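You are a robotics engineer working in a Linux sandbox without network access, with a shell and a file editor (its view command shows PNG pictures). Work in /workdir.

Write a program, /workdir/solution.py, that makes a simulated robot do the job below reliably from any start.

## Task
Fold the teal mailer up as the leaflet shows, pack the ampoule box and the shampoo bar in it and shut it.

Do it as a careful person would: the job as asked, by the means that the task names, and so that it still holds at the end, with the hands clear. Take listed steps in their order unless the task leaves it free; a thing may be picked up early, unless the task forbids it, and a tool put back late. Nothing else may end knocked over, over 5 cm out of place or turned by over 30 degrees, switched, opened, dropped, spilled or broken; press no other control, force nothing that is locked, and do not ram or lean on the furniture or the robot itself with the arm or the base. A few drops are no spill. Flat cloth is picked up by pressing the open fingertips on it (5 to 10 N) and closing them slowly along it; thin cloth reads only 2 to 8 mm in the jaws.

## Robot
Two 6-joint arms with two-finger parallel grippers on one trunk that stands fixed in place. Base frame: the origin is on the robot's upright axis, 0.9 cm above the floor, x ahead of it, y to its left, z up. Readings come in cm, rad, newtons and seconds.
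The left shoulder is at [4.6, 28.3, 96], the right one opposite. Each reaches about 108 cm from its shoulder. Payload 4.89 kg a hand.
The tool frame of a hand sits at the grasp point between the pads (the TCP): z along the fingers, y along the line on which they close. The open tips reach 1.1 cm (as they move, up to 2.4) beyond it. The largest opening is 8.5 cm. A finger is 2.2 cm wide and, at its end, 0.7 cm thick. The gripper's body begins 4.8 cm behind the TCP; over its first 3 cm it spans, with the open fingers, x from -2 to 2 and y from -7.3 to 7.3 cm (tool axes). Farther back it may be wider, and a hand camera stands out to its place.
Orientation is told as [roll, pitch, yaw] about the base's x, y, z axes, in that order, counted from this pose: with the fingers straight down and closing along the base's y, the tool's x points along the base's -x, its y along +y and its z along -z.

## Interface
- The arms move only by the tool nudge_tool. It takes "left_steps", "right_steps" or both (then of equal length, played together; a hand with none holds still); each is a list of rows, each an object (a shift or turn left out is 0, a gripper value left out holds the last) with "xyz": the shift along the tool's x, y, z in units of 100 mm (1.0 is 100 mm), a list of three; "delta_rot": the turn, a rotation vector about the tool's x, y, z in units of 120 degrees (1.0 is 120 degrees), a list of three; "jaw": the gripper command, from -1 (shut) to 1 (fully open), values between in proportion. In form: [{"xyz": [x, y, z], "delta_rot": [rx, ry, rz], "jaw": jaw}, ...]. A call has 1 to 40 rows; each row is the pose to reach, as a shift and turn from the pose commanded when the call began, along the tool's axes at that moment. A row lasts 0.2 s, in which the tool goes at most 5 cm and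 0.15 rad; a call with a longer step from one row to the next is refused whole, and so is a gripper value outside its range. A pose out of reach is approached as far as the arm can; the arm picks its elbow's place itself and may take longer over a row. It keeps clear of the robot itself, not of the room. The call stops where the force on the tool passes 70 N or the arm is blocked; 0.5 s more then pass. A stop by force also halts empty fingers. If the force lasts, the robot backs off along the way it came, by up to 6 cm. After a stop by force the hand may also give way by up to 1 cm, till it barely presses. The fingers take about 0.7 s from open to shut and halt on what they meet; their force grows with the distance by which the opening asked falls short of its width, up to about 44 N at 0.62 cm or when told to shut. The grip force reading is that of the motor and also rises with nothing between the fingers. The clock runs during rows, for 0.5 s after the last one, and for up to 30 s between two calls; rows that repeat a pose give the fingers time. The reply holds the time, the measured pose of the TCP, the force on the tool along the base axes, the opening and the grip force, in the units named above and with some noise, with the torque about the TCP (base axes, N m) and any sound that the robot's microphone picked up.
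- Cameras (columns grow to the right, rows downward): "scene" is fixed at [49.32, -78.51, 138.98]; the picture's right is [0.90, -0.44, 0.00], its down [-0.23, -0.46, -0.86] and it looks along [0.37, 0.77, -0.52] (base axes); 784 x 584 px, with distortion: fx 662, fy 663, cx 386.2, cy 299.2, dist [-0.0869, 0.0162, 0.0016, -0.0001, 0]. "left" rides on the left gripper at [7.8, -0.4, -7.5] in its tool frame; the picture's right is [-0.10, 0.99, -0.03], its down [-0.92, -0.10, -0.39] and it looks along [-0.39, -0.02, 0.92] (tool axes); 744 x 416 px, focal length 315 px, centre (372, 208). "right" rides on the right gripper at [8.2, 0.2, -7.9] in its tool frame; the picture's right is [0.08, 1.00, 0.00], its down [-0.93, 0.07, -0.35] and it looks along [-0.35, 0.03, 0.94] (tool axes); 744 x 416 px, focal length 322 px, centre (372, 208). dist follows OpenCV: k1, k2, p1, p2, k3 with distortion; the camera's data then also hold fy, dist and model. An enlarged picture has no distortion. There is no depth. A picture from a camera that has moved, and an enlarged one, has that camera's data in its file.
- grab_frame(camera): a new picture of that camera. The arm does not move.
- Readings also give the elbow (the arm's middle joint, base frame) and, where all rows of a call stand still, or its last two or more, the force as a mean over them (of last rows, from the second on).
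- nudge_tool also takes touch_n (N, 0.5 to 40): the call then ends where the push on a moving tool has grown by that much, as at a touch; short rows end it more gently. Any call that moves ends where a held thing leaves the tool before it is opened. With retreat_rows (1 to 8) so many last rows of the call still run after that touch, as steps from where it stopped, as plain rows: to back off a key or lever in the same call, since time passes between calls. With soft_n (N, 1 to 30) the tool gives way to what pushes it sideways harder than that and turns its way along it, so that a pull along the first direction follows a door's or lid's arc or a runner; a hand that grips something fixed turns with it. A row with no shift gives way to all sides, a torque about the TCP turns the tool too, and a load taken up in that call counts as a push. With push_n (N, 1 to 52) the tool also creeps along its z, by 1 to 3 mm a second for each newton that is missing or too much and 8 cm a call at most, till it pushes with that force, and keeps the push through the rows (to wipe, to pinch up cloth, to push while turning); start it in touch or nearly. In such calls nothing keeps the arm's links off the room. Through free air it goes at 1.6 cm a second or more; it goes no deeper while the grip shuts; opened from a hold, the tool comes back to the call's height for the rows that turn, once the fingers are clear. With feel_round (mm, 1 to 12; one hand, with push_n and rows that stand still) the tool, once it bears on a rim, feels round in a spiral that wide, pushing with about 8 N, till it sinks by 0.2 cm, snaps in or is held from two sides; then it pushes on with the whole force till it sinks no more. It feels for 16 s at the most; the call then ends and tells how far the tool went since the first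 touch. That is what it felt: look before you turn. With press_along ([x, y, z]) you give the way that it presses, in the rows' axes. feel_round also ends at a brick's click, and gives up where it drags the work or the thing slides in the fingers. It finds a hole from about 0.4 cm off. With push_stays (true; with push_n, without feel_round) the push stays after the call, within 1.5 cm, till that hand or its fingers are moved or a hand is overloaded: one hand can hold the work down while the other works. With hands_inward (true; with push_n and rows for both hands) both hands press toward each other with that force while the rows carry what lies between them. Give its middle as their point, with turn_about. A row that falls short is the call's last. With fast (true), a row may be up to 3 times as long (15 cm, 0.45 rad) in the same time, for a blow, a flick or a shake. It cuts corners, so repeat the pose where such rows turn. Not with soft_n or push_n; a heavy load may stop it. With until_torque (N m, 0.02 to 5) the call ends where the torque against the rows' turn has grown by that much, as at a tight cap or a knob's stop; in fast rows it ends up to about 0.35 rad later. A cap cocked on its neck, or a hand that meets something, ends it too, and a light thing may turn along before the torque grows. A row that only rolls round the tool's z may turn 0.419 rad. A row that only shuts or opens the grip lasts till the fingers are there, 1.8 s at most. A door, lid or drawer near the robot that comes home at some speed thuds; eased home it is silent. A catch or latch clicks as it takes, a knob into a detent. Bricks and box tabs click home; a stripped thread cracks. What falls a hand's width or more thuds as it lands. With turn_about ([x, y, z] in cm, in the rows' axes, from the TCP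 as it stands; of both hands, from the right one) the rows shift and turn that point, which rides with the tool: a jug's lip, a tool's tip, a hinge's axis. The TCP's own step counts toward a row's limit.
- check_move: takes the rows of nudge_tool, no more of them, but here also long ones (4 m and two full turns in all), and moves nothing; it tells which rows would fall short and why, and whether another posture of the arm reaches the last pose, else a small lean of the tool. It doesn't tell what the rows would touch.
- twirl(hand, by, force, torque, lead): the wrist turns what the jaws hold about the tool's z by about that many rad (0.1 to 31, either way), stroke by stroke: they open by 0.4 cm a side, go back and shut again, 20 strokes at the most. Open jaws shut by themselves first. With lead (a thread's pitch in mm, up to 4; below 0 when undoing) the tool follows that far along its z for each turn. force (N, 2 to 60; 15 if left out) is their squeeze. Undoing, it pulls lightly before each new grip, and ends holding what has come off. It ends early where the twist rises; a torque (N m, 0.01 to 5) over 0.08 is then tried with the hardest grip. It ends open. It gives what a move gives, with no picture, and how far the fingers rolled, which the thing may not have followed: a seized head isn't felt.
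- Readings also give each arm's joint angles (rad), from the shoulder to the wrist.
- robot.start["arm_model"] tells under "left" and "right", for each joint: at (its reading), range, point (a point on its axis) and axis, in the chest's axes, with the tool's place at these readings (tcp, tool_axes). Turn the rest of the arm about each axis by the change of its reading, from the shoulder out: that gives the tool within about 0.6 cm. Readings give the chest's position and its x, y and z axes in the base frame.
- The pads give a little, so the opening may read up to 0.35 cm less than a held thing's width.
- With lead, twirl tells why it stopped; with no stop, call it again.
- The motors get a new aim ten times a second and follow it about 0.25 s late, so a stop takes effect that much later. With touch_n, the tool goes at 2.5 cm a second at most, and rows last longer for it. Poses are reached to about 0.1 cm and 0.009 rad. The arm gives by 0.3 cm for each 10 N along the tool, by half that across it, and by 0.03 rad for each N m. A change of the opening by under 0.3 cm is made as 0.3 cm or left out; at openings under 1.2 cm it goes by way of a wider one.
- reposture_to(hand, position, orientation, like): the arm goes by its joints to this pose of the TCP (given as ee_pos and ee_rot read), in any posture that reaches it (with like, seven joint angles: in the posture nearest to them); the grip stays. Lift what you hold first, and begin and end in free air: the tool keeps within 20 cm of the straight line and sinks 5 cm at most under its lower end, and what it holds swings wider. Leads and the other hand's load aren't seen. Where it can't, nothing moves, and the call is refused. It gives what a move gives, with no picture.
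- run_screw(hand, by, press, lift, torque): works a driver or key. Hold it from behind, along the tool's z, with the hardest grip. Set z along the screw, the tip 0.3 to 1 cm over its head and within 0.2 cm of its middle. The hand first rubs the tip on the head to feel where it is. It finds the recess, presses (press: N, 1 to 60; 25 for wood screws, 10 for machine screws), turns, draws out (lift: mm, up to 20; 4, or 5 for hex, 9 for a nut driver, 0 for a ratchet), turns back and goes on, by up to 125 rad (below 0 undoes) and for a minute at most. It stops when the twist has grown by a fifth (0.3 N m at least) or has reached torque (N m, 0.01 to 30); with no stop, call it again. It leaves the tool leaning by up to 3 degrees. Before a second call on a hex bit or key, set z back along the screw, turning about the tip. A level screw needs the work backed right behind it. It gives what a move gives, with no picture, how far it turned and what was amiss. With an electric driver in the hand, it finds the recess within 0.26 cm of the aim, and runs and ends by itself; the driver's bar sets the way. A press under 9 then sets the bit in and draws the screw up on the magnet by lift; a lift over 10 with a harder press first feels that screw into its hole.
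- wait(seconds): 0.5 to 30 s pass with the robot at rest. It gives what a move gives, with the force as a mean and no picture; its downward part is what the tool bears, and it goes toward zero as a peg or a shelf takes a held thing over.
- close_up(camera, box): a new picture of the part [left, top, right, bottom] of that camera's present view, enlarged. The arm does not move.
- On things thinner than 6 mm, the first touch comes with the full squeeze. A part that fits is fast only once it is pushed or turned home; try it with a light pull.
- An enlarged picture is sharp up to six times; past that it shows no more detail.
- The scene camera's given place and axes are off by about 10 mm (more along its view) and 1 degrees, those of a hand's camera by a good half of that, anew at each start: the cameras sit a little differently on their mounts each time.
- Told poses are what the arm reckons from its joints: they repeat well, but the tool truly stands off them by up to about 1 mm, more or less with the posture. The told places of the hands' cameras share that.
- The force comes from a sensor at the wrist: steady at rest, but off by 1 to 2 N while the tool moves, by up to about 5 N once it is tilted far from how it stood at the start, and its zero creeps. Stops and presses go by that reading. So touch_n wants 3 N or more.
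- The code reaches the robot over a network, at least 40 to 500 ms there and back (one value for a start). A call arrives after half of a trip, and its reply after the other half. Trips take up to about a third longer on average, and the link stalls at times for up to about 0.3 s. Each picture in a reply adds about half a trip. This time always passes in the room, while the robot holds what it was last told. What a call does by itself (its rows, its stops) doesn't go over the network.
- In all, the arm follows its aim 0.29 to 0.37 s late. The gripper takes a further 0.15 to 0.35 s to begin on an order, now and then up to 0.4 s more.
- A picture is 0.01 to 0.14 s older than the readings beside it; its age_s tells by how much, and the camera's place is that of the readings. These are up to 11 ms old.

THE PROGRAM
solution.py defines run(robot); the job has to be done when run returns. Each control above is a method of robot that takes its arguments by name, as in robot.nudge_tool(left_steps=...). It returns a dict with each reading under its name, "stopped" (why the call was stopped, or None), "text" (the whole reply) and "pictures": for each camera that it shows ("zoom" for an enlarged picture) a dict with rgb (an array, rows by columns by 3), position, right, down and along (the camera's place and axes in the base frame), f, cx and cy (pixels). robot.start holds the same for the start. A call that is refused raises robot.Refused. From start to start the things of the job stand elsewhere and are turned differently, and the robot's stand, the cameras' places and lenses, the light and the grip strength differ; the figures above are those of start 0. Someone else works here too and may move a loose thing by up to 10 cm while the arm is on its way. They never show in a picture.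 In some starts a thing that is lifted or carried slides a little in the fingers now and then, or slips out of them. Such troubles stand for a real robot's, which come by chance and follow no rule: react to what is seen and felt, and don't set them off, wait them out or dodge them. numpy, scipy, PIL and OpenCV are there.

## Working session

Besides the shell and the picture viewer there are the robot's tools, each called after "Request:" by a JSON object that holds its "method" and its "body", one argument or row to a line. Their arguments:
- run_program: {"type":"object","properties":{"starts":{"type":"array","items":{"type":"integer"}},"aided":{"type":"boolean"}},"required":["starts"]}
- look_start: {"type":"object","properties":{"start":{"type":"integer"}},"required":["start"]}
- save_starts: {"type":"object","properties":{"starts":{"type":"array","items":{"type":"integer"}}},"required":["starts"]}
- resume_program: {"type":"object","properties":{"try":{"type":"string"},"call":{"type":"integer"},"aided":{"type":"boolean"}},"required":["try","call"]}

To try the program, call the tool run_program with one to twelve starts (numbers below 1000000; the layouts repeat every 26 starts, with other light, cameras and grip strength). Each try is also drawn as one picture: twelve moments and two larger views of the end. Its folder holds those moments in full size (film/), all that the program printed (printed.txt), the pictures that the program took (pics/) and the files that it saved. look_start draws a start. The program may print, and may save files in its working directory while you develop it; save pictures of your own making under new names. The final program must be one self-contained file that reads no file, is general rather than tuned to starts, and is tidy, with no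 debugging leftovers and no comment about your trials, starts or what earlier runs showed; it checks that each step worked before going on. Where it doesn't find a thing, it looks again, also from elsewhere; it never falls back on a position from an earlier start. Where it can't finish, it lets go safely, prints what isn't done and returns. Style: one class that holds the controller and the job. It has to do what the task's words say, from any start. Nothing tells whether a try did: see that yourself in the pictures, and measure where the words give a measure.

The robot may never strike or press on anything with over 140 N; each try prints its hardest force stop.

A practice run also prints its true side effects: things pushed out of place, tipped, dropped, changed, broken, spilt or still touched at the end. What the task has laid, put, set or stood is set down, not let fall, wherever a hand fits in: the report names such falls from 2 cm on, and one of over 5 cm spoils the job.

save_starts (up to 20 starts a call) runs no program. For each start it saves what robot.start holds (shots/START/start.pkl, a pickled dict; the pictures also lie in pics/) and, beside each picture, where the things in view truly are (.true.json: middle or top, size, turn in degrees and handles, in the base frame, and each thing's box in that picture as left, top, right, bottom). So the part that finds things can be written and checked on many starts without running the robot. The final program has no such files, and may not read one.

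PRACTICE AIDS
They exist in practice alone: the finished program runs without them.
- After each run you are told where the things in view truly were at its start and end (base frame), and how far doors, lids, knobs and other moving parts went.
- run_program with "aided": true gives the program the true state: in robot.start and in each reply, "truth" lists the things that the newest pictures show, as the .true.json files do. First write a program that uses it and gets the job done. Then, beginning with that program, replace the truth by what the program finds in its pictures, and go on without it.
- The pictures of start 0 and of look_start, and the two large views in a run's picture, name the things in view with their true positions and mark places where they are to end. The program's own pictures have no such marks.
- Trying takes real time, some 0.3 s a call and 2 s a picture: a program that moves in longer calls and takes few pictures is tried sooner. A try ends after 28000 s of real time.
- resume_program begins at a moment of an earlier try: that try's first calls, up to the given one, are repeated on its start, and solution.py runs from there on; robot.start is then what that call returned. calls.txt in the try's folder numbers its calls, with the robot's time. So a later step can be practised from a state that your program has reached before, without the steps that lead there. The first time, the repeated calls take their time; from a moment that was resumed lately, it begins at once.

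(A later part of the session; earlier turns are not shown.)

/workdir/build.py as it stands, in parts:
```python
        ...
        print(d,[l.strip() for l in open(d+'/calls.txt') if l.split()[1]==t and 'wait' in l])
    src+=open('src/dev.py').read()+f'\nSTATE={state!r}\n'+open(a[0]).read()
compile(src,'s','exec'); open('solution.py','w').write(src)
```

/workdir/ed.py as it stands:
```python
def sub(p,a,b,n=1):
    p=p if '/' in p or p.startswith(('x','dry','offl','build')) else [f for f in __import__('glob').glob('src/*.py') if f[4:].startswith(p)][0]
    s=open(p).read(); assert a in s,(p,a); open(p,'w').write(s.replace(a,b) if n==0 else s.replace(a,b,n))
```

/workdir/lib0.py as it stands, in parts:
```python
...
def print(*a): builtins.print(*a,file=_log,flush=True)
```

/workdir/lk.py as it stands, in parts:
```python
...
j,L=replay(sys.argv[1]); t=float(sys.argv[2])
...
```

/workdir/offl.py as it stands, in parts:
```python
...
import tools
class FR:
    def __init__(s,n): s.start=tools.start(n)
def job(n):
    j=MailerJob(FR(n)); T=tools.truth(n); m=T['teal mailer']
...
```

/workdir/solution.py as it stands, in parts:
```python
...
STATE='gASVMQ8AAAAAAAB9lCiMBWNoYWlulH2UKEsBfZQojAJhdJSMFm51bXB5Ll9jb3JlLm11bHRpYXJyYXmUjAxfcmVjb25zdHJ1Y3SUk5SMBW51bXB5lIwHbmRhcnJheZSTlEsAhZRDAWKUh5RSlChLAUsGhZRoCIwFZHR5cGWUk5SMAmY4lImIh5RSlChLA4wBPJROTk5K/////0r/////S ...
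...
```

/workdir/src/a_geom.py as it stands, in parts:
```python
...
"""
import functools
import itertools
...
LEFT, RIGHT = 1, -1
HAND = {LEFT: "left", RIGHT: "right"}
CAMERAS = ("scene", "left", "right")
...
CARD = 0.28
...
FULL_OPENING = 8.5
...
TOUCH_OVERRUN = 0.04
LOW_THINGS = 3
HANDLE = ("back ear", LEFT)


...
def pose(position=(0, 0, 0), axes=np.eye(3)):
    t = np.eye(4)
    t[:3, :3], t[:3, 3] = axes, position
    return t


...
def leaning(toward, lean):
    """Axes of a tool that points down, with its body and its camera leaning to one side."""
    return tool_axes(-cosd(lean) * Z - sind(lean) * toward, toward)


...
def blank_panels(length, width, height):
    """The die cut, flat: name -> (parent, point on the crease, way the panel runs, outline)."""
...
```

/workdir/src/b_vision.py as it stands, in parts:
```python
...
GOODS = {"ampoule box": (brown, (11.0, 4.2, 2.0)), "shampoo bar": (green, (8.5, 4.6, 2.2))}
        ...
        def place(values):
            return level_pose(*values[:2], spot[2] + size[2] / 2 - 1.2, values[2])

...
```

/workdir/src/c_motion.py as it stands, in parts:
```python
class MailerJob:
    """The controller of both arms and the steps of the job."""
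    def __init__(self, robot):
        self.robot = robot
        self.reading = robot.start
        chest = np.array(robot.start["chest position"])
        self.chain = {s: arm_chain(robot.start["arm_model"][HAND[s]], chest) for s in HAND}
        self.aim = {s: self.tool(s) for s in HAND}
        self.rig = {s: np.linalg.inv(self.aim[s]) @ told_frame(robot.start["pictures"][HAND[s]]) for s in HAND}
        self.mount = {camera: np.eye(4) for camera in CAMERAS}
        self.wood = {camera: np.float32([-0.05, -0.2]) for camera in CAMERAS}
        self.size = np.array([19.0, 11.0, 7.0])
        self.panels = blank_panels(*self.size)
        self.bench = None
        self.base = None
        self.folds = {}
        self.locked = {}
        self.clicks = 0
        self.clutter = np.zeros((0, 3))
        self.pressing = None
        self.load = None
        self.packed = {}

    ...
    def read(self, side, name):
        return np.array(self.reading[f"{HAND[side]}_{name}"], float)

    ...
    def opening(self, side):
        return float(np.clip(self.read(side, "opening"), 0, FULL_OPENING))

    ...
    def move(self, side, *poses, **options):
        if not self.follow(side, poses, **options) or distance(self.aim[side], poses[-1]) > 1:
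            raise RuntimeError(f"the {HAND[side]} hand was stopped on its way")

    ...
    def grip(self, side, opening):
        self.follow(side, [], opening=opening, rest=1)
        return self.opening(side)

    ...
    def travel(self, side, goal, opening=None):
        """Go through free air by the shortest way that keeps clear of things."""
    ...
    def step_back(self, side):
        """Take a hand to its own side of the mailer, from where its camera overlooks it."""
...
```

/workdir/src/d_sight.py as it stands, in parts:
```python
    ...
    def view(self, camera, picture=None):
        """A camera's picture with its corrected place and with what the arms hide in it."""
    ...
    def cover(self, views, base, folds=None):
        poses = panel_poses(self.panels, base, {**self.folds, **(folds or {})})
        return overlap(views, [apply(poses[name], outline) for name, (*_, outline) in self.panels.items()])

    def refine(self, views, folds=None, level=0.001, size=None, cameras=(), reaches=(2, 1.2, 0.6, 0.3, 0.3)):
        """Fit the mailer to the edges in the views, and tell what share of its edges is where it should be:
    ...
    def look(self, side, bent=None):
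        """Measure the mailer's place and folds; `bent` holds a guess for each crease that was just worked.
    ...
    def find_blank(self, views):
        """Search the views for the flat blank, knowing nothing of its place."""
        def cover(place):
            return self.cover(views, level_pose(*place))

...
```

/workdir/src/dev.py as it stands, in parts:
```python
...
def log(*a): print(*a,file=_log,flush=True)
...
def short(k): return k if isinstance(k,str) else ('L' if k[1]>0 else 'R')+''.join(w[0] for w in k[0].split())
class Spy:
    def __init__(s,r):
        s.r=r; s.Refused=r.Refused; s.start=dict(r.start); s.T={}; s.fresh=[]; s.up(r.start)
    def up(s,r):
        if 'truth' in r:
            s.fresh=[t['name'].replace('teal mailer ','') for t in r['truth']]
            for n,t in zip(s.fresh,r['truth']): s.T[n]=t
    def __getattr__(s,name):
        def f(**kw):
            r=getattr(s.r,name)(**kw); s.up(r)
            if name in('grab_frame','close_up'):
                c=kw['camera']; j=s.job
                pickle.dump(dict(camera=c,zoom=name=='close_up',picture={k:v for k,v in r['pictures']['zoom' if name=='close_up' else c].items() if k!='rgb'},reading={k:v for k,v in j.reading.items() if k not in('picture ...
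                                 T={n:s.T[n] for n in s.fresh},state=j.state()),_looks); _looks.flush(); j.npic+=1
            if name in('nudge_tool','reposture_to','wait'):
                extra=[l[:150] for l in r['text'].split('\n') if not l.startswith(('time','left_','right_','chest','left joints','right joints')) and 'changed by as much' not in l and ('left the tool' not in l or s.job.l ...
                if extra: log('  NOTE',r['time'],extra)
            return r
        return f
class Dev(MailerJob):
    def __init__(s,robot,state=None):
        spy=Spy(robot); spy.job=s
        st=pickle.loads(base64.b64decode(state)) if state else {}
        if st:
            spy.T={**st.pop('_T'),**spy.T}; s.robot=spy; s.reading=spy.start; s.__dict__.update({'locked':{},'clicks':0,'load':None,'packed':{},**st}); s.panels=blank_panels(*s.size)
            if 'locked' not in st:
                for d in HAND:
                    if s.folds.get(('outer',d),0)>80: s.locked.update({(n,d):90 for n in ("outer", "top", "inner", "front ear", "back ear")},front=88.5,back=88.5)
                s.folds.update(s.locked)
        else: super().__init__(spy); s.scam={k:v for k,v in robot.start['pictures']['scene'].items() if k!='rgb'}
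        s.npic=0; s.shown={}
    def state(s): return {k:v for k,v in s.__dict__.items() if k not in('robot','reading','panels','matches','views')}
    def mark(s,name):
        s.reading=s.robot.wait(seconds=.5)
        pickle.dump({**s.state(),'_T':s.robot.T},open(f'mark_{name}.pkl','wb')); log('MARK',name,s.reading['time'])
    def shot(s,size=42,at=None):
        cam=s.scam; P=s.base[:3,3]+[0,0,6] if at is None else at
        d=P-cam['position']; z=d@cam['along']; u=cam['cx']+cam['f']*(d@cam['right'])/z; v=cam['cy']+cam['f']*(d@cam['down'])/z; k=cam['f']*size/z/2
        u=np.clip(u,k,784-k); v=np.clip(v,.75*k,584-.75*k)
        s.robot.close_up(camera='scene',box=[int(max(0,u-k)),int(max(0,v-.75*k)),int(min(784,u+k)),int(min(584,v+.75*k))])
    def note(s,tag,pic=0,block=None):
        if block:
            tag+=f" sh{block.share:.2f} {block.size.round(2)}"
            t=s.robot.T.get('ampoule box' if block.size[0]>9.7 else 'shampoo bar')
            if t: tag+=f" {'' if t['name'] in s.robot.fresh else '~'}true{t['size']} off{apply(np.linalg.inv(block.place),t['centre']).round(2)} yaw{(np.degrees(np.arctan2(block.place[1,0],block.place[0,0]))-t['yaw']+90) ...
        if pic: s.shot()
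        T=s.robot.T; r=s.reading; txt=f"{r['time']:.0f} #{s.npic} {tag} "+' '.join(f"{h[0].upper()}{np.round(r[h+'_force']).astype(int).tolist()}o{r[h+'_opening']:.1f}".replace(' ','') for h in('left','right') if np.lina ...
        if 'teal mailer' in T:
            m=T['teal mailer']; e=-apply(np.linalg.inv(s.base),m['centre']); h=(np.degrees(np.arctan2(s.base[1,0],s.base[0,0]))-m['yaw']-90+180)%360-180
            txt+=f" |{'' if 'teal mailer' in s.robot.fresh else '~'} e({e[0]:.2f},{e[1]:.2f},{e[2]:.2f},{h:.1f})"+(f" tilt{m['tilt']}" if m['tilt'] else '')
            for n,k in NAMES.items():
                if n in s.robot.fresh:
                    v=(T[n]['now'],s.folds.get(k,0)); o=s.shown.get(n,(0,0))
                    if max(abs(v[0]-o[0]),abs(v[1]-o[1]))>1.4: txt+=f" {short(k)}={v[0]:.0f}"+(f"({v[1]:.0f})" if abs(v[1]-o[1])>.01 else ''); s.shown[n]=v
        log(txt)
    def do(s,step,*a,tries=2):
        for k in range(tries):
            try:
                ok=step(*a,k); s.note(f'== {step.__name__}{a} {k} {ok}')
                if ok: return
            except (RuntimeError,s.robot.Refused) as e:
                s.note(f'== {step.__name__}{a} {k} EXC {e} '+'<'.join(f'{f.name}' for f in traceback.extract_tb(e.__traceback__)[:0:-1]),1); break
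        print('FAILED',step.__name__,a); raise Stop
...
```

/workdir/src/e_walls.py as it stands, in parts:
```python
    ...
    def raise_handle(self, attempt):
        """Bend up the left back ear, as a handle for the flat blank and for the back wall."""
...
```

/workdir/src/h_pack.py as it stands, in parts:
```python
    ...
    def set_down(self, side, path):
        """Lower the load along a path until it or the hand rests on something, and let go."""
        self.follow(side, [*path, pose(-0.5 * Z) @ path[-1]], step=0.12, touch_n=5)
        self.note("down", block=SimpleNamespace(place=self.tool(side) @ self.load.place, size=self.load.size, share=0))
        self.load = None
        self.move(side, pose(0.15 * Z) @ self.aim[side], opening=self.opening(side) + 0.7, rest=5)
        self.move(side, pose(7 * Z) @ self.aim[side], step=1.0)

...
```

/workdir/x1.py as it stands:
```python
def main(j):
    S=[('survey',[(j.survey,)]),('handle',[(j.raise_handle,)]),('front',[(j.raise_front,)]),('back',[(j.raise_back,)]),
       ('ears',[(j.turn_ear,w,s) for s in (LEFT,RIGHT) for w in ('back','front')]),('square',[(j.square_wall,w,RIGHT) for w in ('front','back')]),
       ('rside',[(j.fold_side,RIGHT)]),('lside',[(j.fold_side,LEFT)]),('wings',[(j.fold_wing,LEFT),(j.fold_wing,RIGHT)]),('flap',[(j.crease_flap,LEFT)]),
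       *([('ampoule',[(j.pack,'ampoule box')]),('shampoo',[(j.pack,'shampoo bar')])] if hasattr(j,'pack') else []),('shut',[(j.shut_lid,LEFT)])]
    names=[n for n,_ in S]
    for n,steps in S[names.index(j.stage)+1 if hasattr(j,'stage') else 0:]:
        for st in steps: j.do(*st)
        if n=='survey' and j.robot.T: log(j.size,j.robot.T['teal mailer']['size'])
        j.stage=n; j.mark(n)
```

View /workdir/view/m.png

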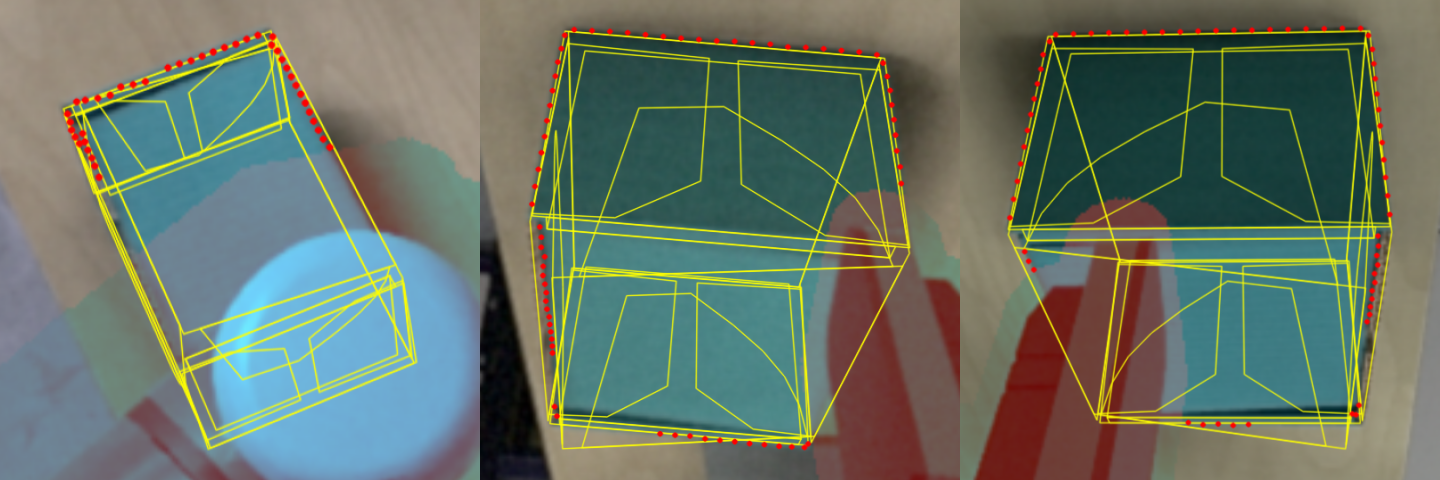

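```bash
cd /workdir && for a in "044_start9 950" "044_start9 1014" "043_start25 892" "043_start16 880"; do python3 lk.py $a "j.folds.update({(n,d):90 for d in HAND for n in ('outer','top','inner','front ear','back ear')},lid=91,front=88.5,back=88.5); print(j.refine(views),[round(j.cover(views,j.base,{'lid':a})-j.cover(views,j.base),1) for a in range(91,60,-3)])" | head -1; done
python3 - <<'E'
from ed import sub
sub('d_','''                if share > 0.7 and worst > 0.45:
                    return
''','''                if share > 0.7 and worst > 0.45:
                    return views
''')
sub('d_','''            if share > 0.55:
                return
''','''            if share > 0.55:
                return views
''')
sub('g_','''        self.look(side, {"lid": 90})
        return self.folds["lid"] + self.folds["back"] > 176 and self.folds["flap"] > 80
''','''        views = self.look(side)
        self.folds["lid"] = max(range(91, -40, -3), key=lambda lid: self.cover(views, self.base, {"lid": lid}) + 0.3 * lid)
        return self.folds["lid"] > 86
''')
sub('d_','''        first = [self.view(camera) for camera in CAMERAS]
        if not self.find_blank(first):
            raise RuntimeError("the flat mailer isn't in sight")
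''','''        self.mount = {camera: np.eye(4) for camera in CAMERAS}
        for side in (RIGHT, LEFT) if attempt else ():
            self.move(side, pose((60, side * (20 + 12 * attempt), 115), leaning(-X, 5 * attempt)), opening=FULL_OPENING)
        if not self.find_blank([self.view(camera) for camera in CAMERAS]):
            return False
''')
sub('d_','''            self.size, self.panels, self.mount = size, blank_panels(*size), mount
''','''            self.base, self.size, self.panels, self.mount = None, size, blank_panels(*size), mount
''')
sub('d_','''        self.refine(views, level=2, size=0.5, cameras=["left"])
''','''        if self.refine(views, level=2, size=0.5, cameras=["left"])[0] < 0.65:
            return False
''')
sub('e_','''        length, width, height = self.size
        start, ear, end =''','''        length, width, height = self.size
        if self.folds.get("back", 0) < 25 and self.folds[HANDLE] < 40 and not self.raise_handle(attempt):
            return False
        start, ear, end =''')
sub('h_','''max([CARD / 2] + [place[2, 3] + extent[2] / 2 for place, extent in self.packed.values()])''','''CARD / 2 + sum(self.packed.values())''')
sub('h_','''np.linalg.inv(self.base) @ block.place, block.size
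''','''block.size[2]
''')
E
cat > src/i_run.py <<'E'

    # ------------------------------------------------------------ the whole job

    def steps(self):
        """The leaflet's steps in their order: what is done, the method, and its arguments."""
        walls = "back", "front"
        return [("find the flat mailer", self.survey),
                ("lift an ear as a handle", self.raise_handle),
                ("raise the front wall", self.raise_front),
                ("raise the back wall", self.raise_back),
                *[(f"turn in the {HAND[side]} {wall} ear", self.turn_ear, wall, side) for side in HAND for wall in walls],
                *[(f"square the {wall} wall", self.square_wall, wall, RIGHT) for wall in walls[::-1]],
                *[(f"fold and lock the {HAND[side]} side wall", self.fold_side, side) for side in (RIGHT, LEFT)],
                *[(f"fold the lid's {HAND[side]} wing", self.fold_wing, side) for side in HAND],
                ("crease the tuck flap", self.crease_flap, LEFT),
                *[(f"pack the {name}", self.pack, name) for name in GOODS],
                ("shut the lid", self.shut_lid, LEFT)]

    def let_go(self):
        """Put back what is carried, release the card, and take both hands clear."""
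        load = self.load
        with contextlib.suppress(*self.troubles):
            if load and self.read(load.side, "grasp_force") > 6:
                self.travel(load.side, pose(2 * Z) @ load.taken_at)
                self.set_down(load.side, [load.taken_at])
        self.load = None
        for side in sorted(HAND, key=lambda side: side == self.pressing) if self.base is not None else ():
            with contextlib.suppress(*self.troubles):
                if 0.1 < self.opening(side) < 2:
                    self.grip(side, 3.0)
                self.step_back(side)

    def perform(self, what, step, *arguments):
        """Try a step until its own check says that it has worked."""
        upset = False
        for attempt in range(ATTEMPTS):
            try:
                if upset and self.base is not None:
                    self.look(LEFT)
                upset = False
                if step(*arguments, attempt):
                    self.mark(what)
                    return True
                self.note("== NOT YET " + what)
            except self.troubles as trouble:
                self.note("== TROUBLE " + what, 1)
                print(f"Trying to {what}: {trouble}")
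                upset = True
                self.let_go()
        return False

    def do_job(self):
        steps = self.steps()
        while steps and self.perform(*steps[0]):
            del steps[0]
        self.let_go()
        print("Not done: " + "; ".join(what for what, *_ in steps) if steps else "The mailer is folded, packed and shut.")


def run(robot):
    MailerJob(robot).do_job()
E
python3 - <<'E'
from ed import sub
import re
sub('a_','import functools','import contextlib\nimport functools')
sub('a_','LOW_THINGS = 3\n','LOW_THINGS = 3\nATTEMPTS = 4\n')
sub('c_','''        self.robot = robot
''','''        self.robot = robot
        self.troubles = RuntimeError, robot.Refused
''')
s=open('src/dev.py').read()
s=s[:s.index('    def do(s,step')]+'''    def steps(s): return super().steps()[getattr(s,'done',0):getattr(s,'until',99)]
def run(robot): main(Dev(robot,STATE))
'''
s=s.replace("'matches','views')","'matches','views','troubles','until')").replace("s.npic=0; s.shown={}","s.npic=0; s.shown={}; s.troubles=RuntimeError,robot.Refused")
s=s.replace('''    def mark(s,name):
''','''    def mark(s,name):
        if ' ' in name:
            s.done=getattr(s,'done',0)+1; name=STAGES[s.done-1]; s.note('== '+name)
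            if name=='survey' and s.robot.T: log(s.size.round(2),s.robot.T['teal mailer']['size'])
''').replace("class Spy:","STAGES='survey handle front back lbe lfe rbe ears sqf square rside lside lwing wings flap ampoule shampoo shut'.split()\nclass Spy:")
s=s.replace("            if 'locked' not in st:","            if 'stage' in st and 'done' not in st: s.done=STAGES.index(s.stage)+1\n            if 'locked' not in st:")
s=s.replace("        if pic: s.shot()\n","""        if 'TROUBLE' in tag: e=sys.exc_info()[1]; tag+=f': {e} '+'<'.join(f.name for f in traceback.extract_tb(e.__traceback__)[:0:-1])
        if s.base is None: return log(tag)
        if pic: s.shot()
""")
open('src/dev.py','w').write(s)
open('x1.py','w').write('def main(j): j.do_job()\n')
sub('offl.py',"class FR:\n","class FR:\n    Refused=KeyError\n")
E
python3 build.py x1.py
```

```text
(np.float64(0.6470588235294118), np.float64(0.32)) [np.float64(0.0), np.float64(-1.7), np.float64(-14.8), np.float64(-30.0), np.float64(-48.6), np.float64(-68.3), np.float64(-93.1), np.float64(-122.0), np.float64(-151.6), np.float64(-176.8), np.float64(-199.6)]
(np.float64(0.6634146341463415), np.float64(0.32)) [np.float64(0.0), np.float64(-2.8), np.float64(-16.3), np.float64(-31.2), np.float64(-49.8), np.float64(-69.1), np.float64(-92.6), np.float64(-122.5), np.float64(-152.6), np.float64(-177.0), np.float64(-200.1)]
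(np.float64(0.6811594202898551), np.float64(0.45454545454545453)) [np.float64(0.0), np.float64(-2.5), np.float64(-13.8), np.float64(-26.0), np.float64(-38.9), np.float64(-52.1), np.float64(-70.1), np.float64(-92.0), np.float64(-111.4), np.float64(-128.9), np.float64(-146.0)]
(np.float64(0.7149321266968326), np.float64(0.1875)) [np.float64(0.0), np.float64(-3.5), np.float64(-14.0), np.float64(-28.6), np.float64(-45.8), np.float64(-61.9), np.float64(-82.6), np.float64(-106.7), np.float64(-131.2), np.float64(-157.3), np.float64(-178.5)]
```

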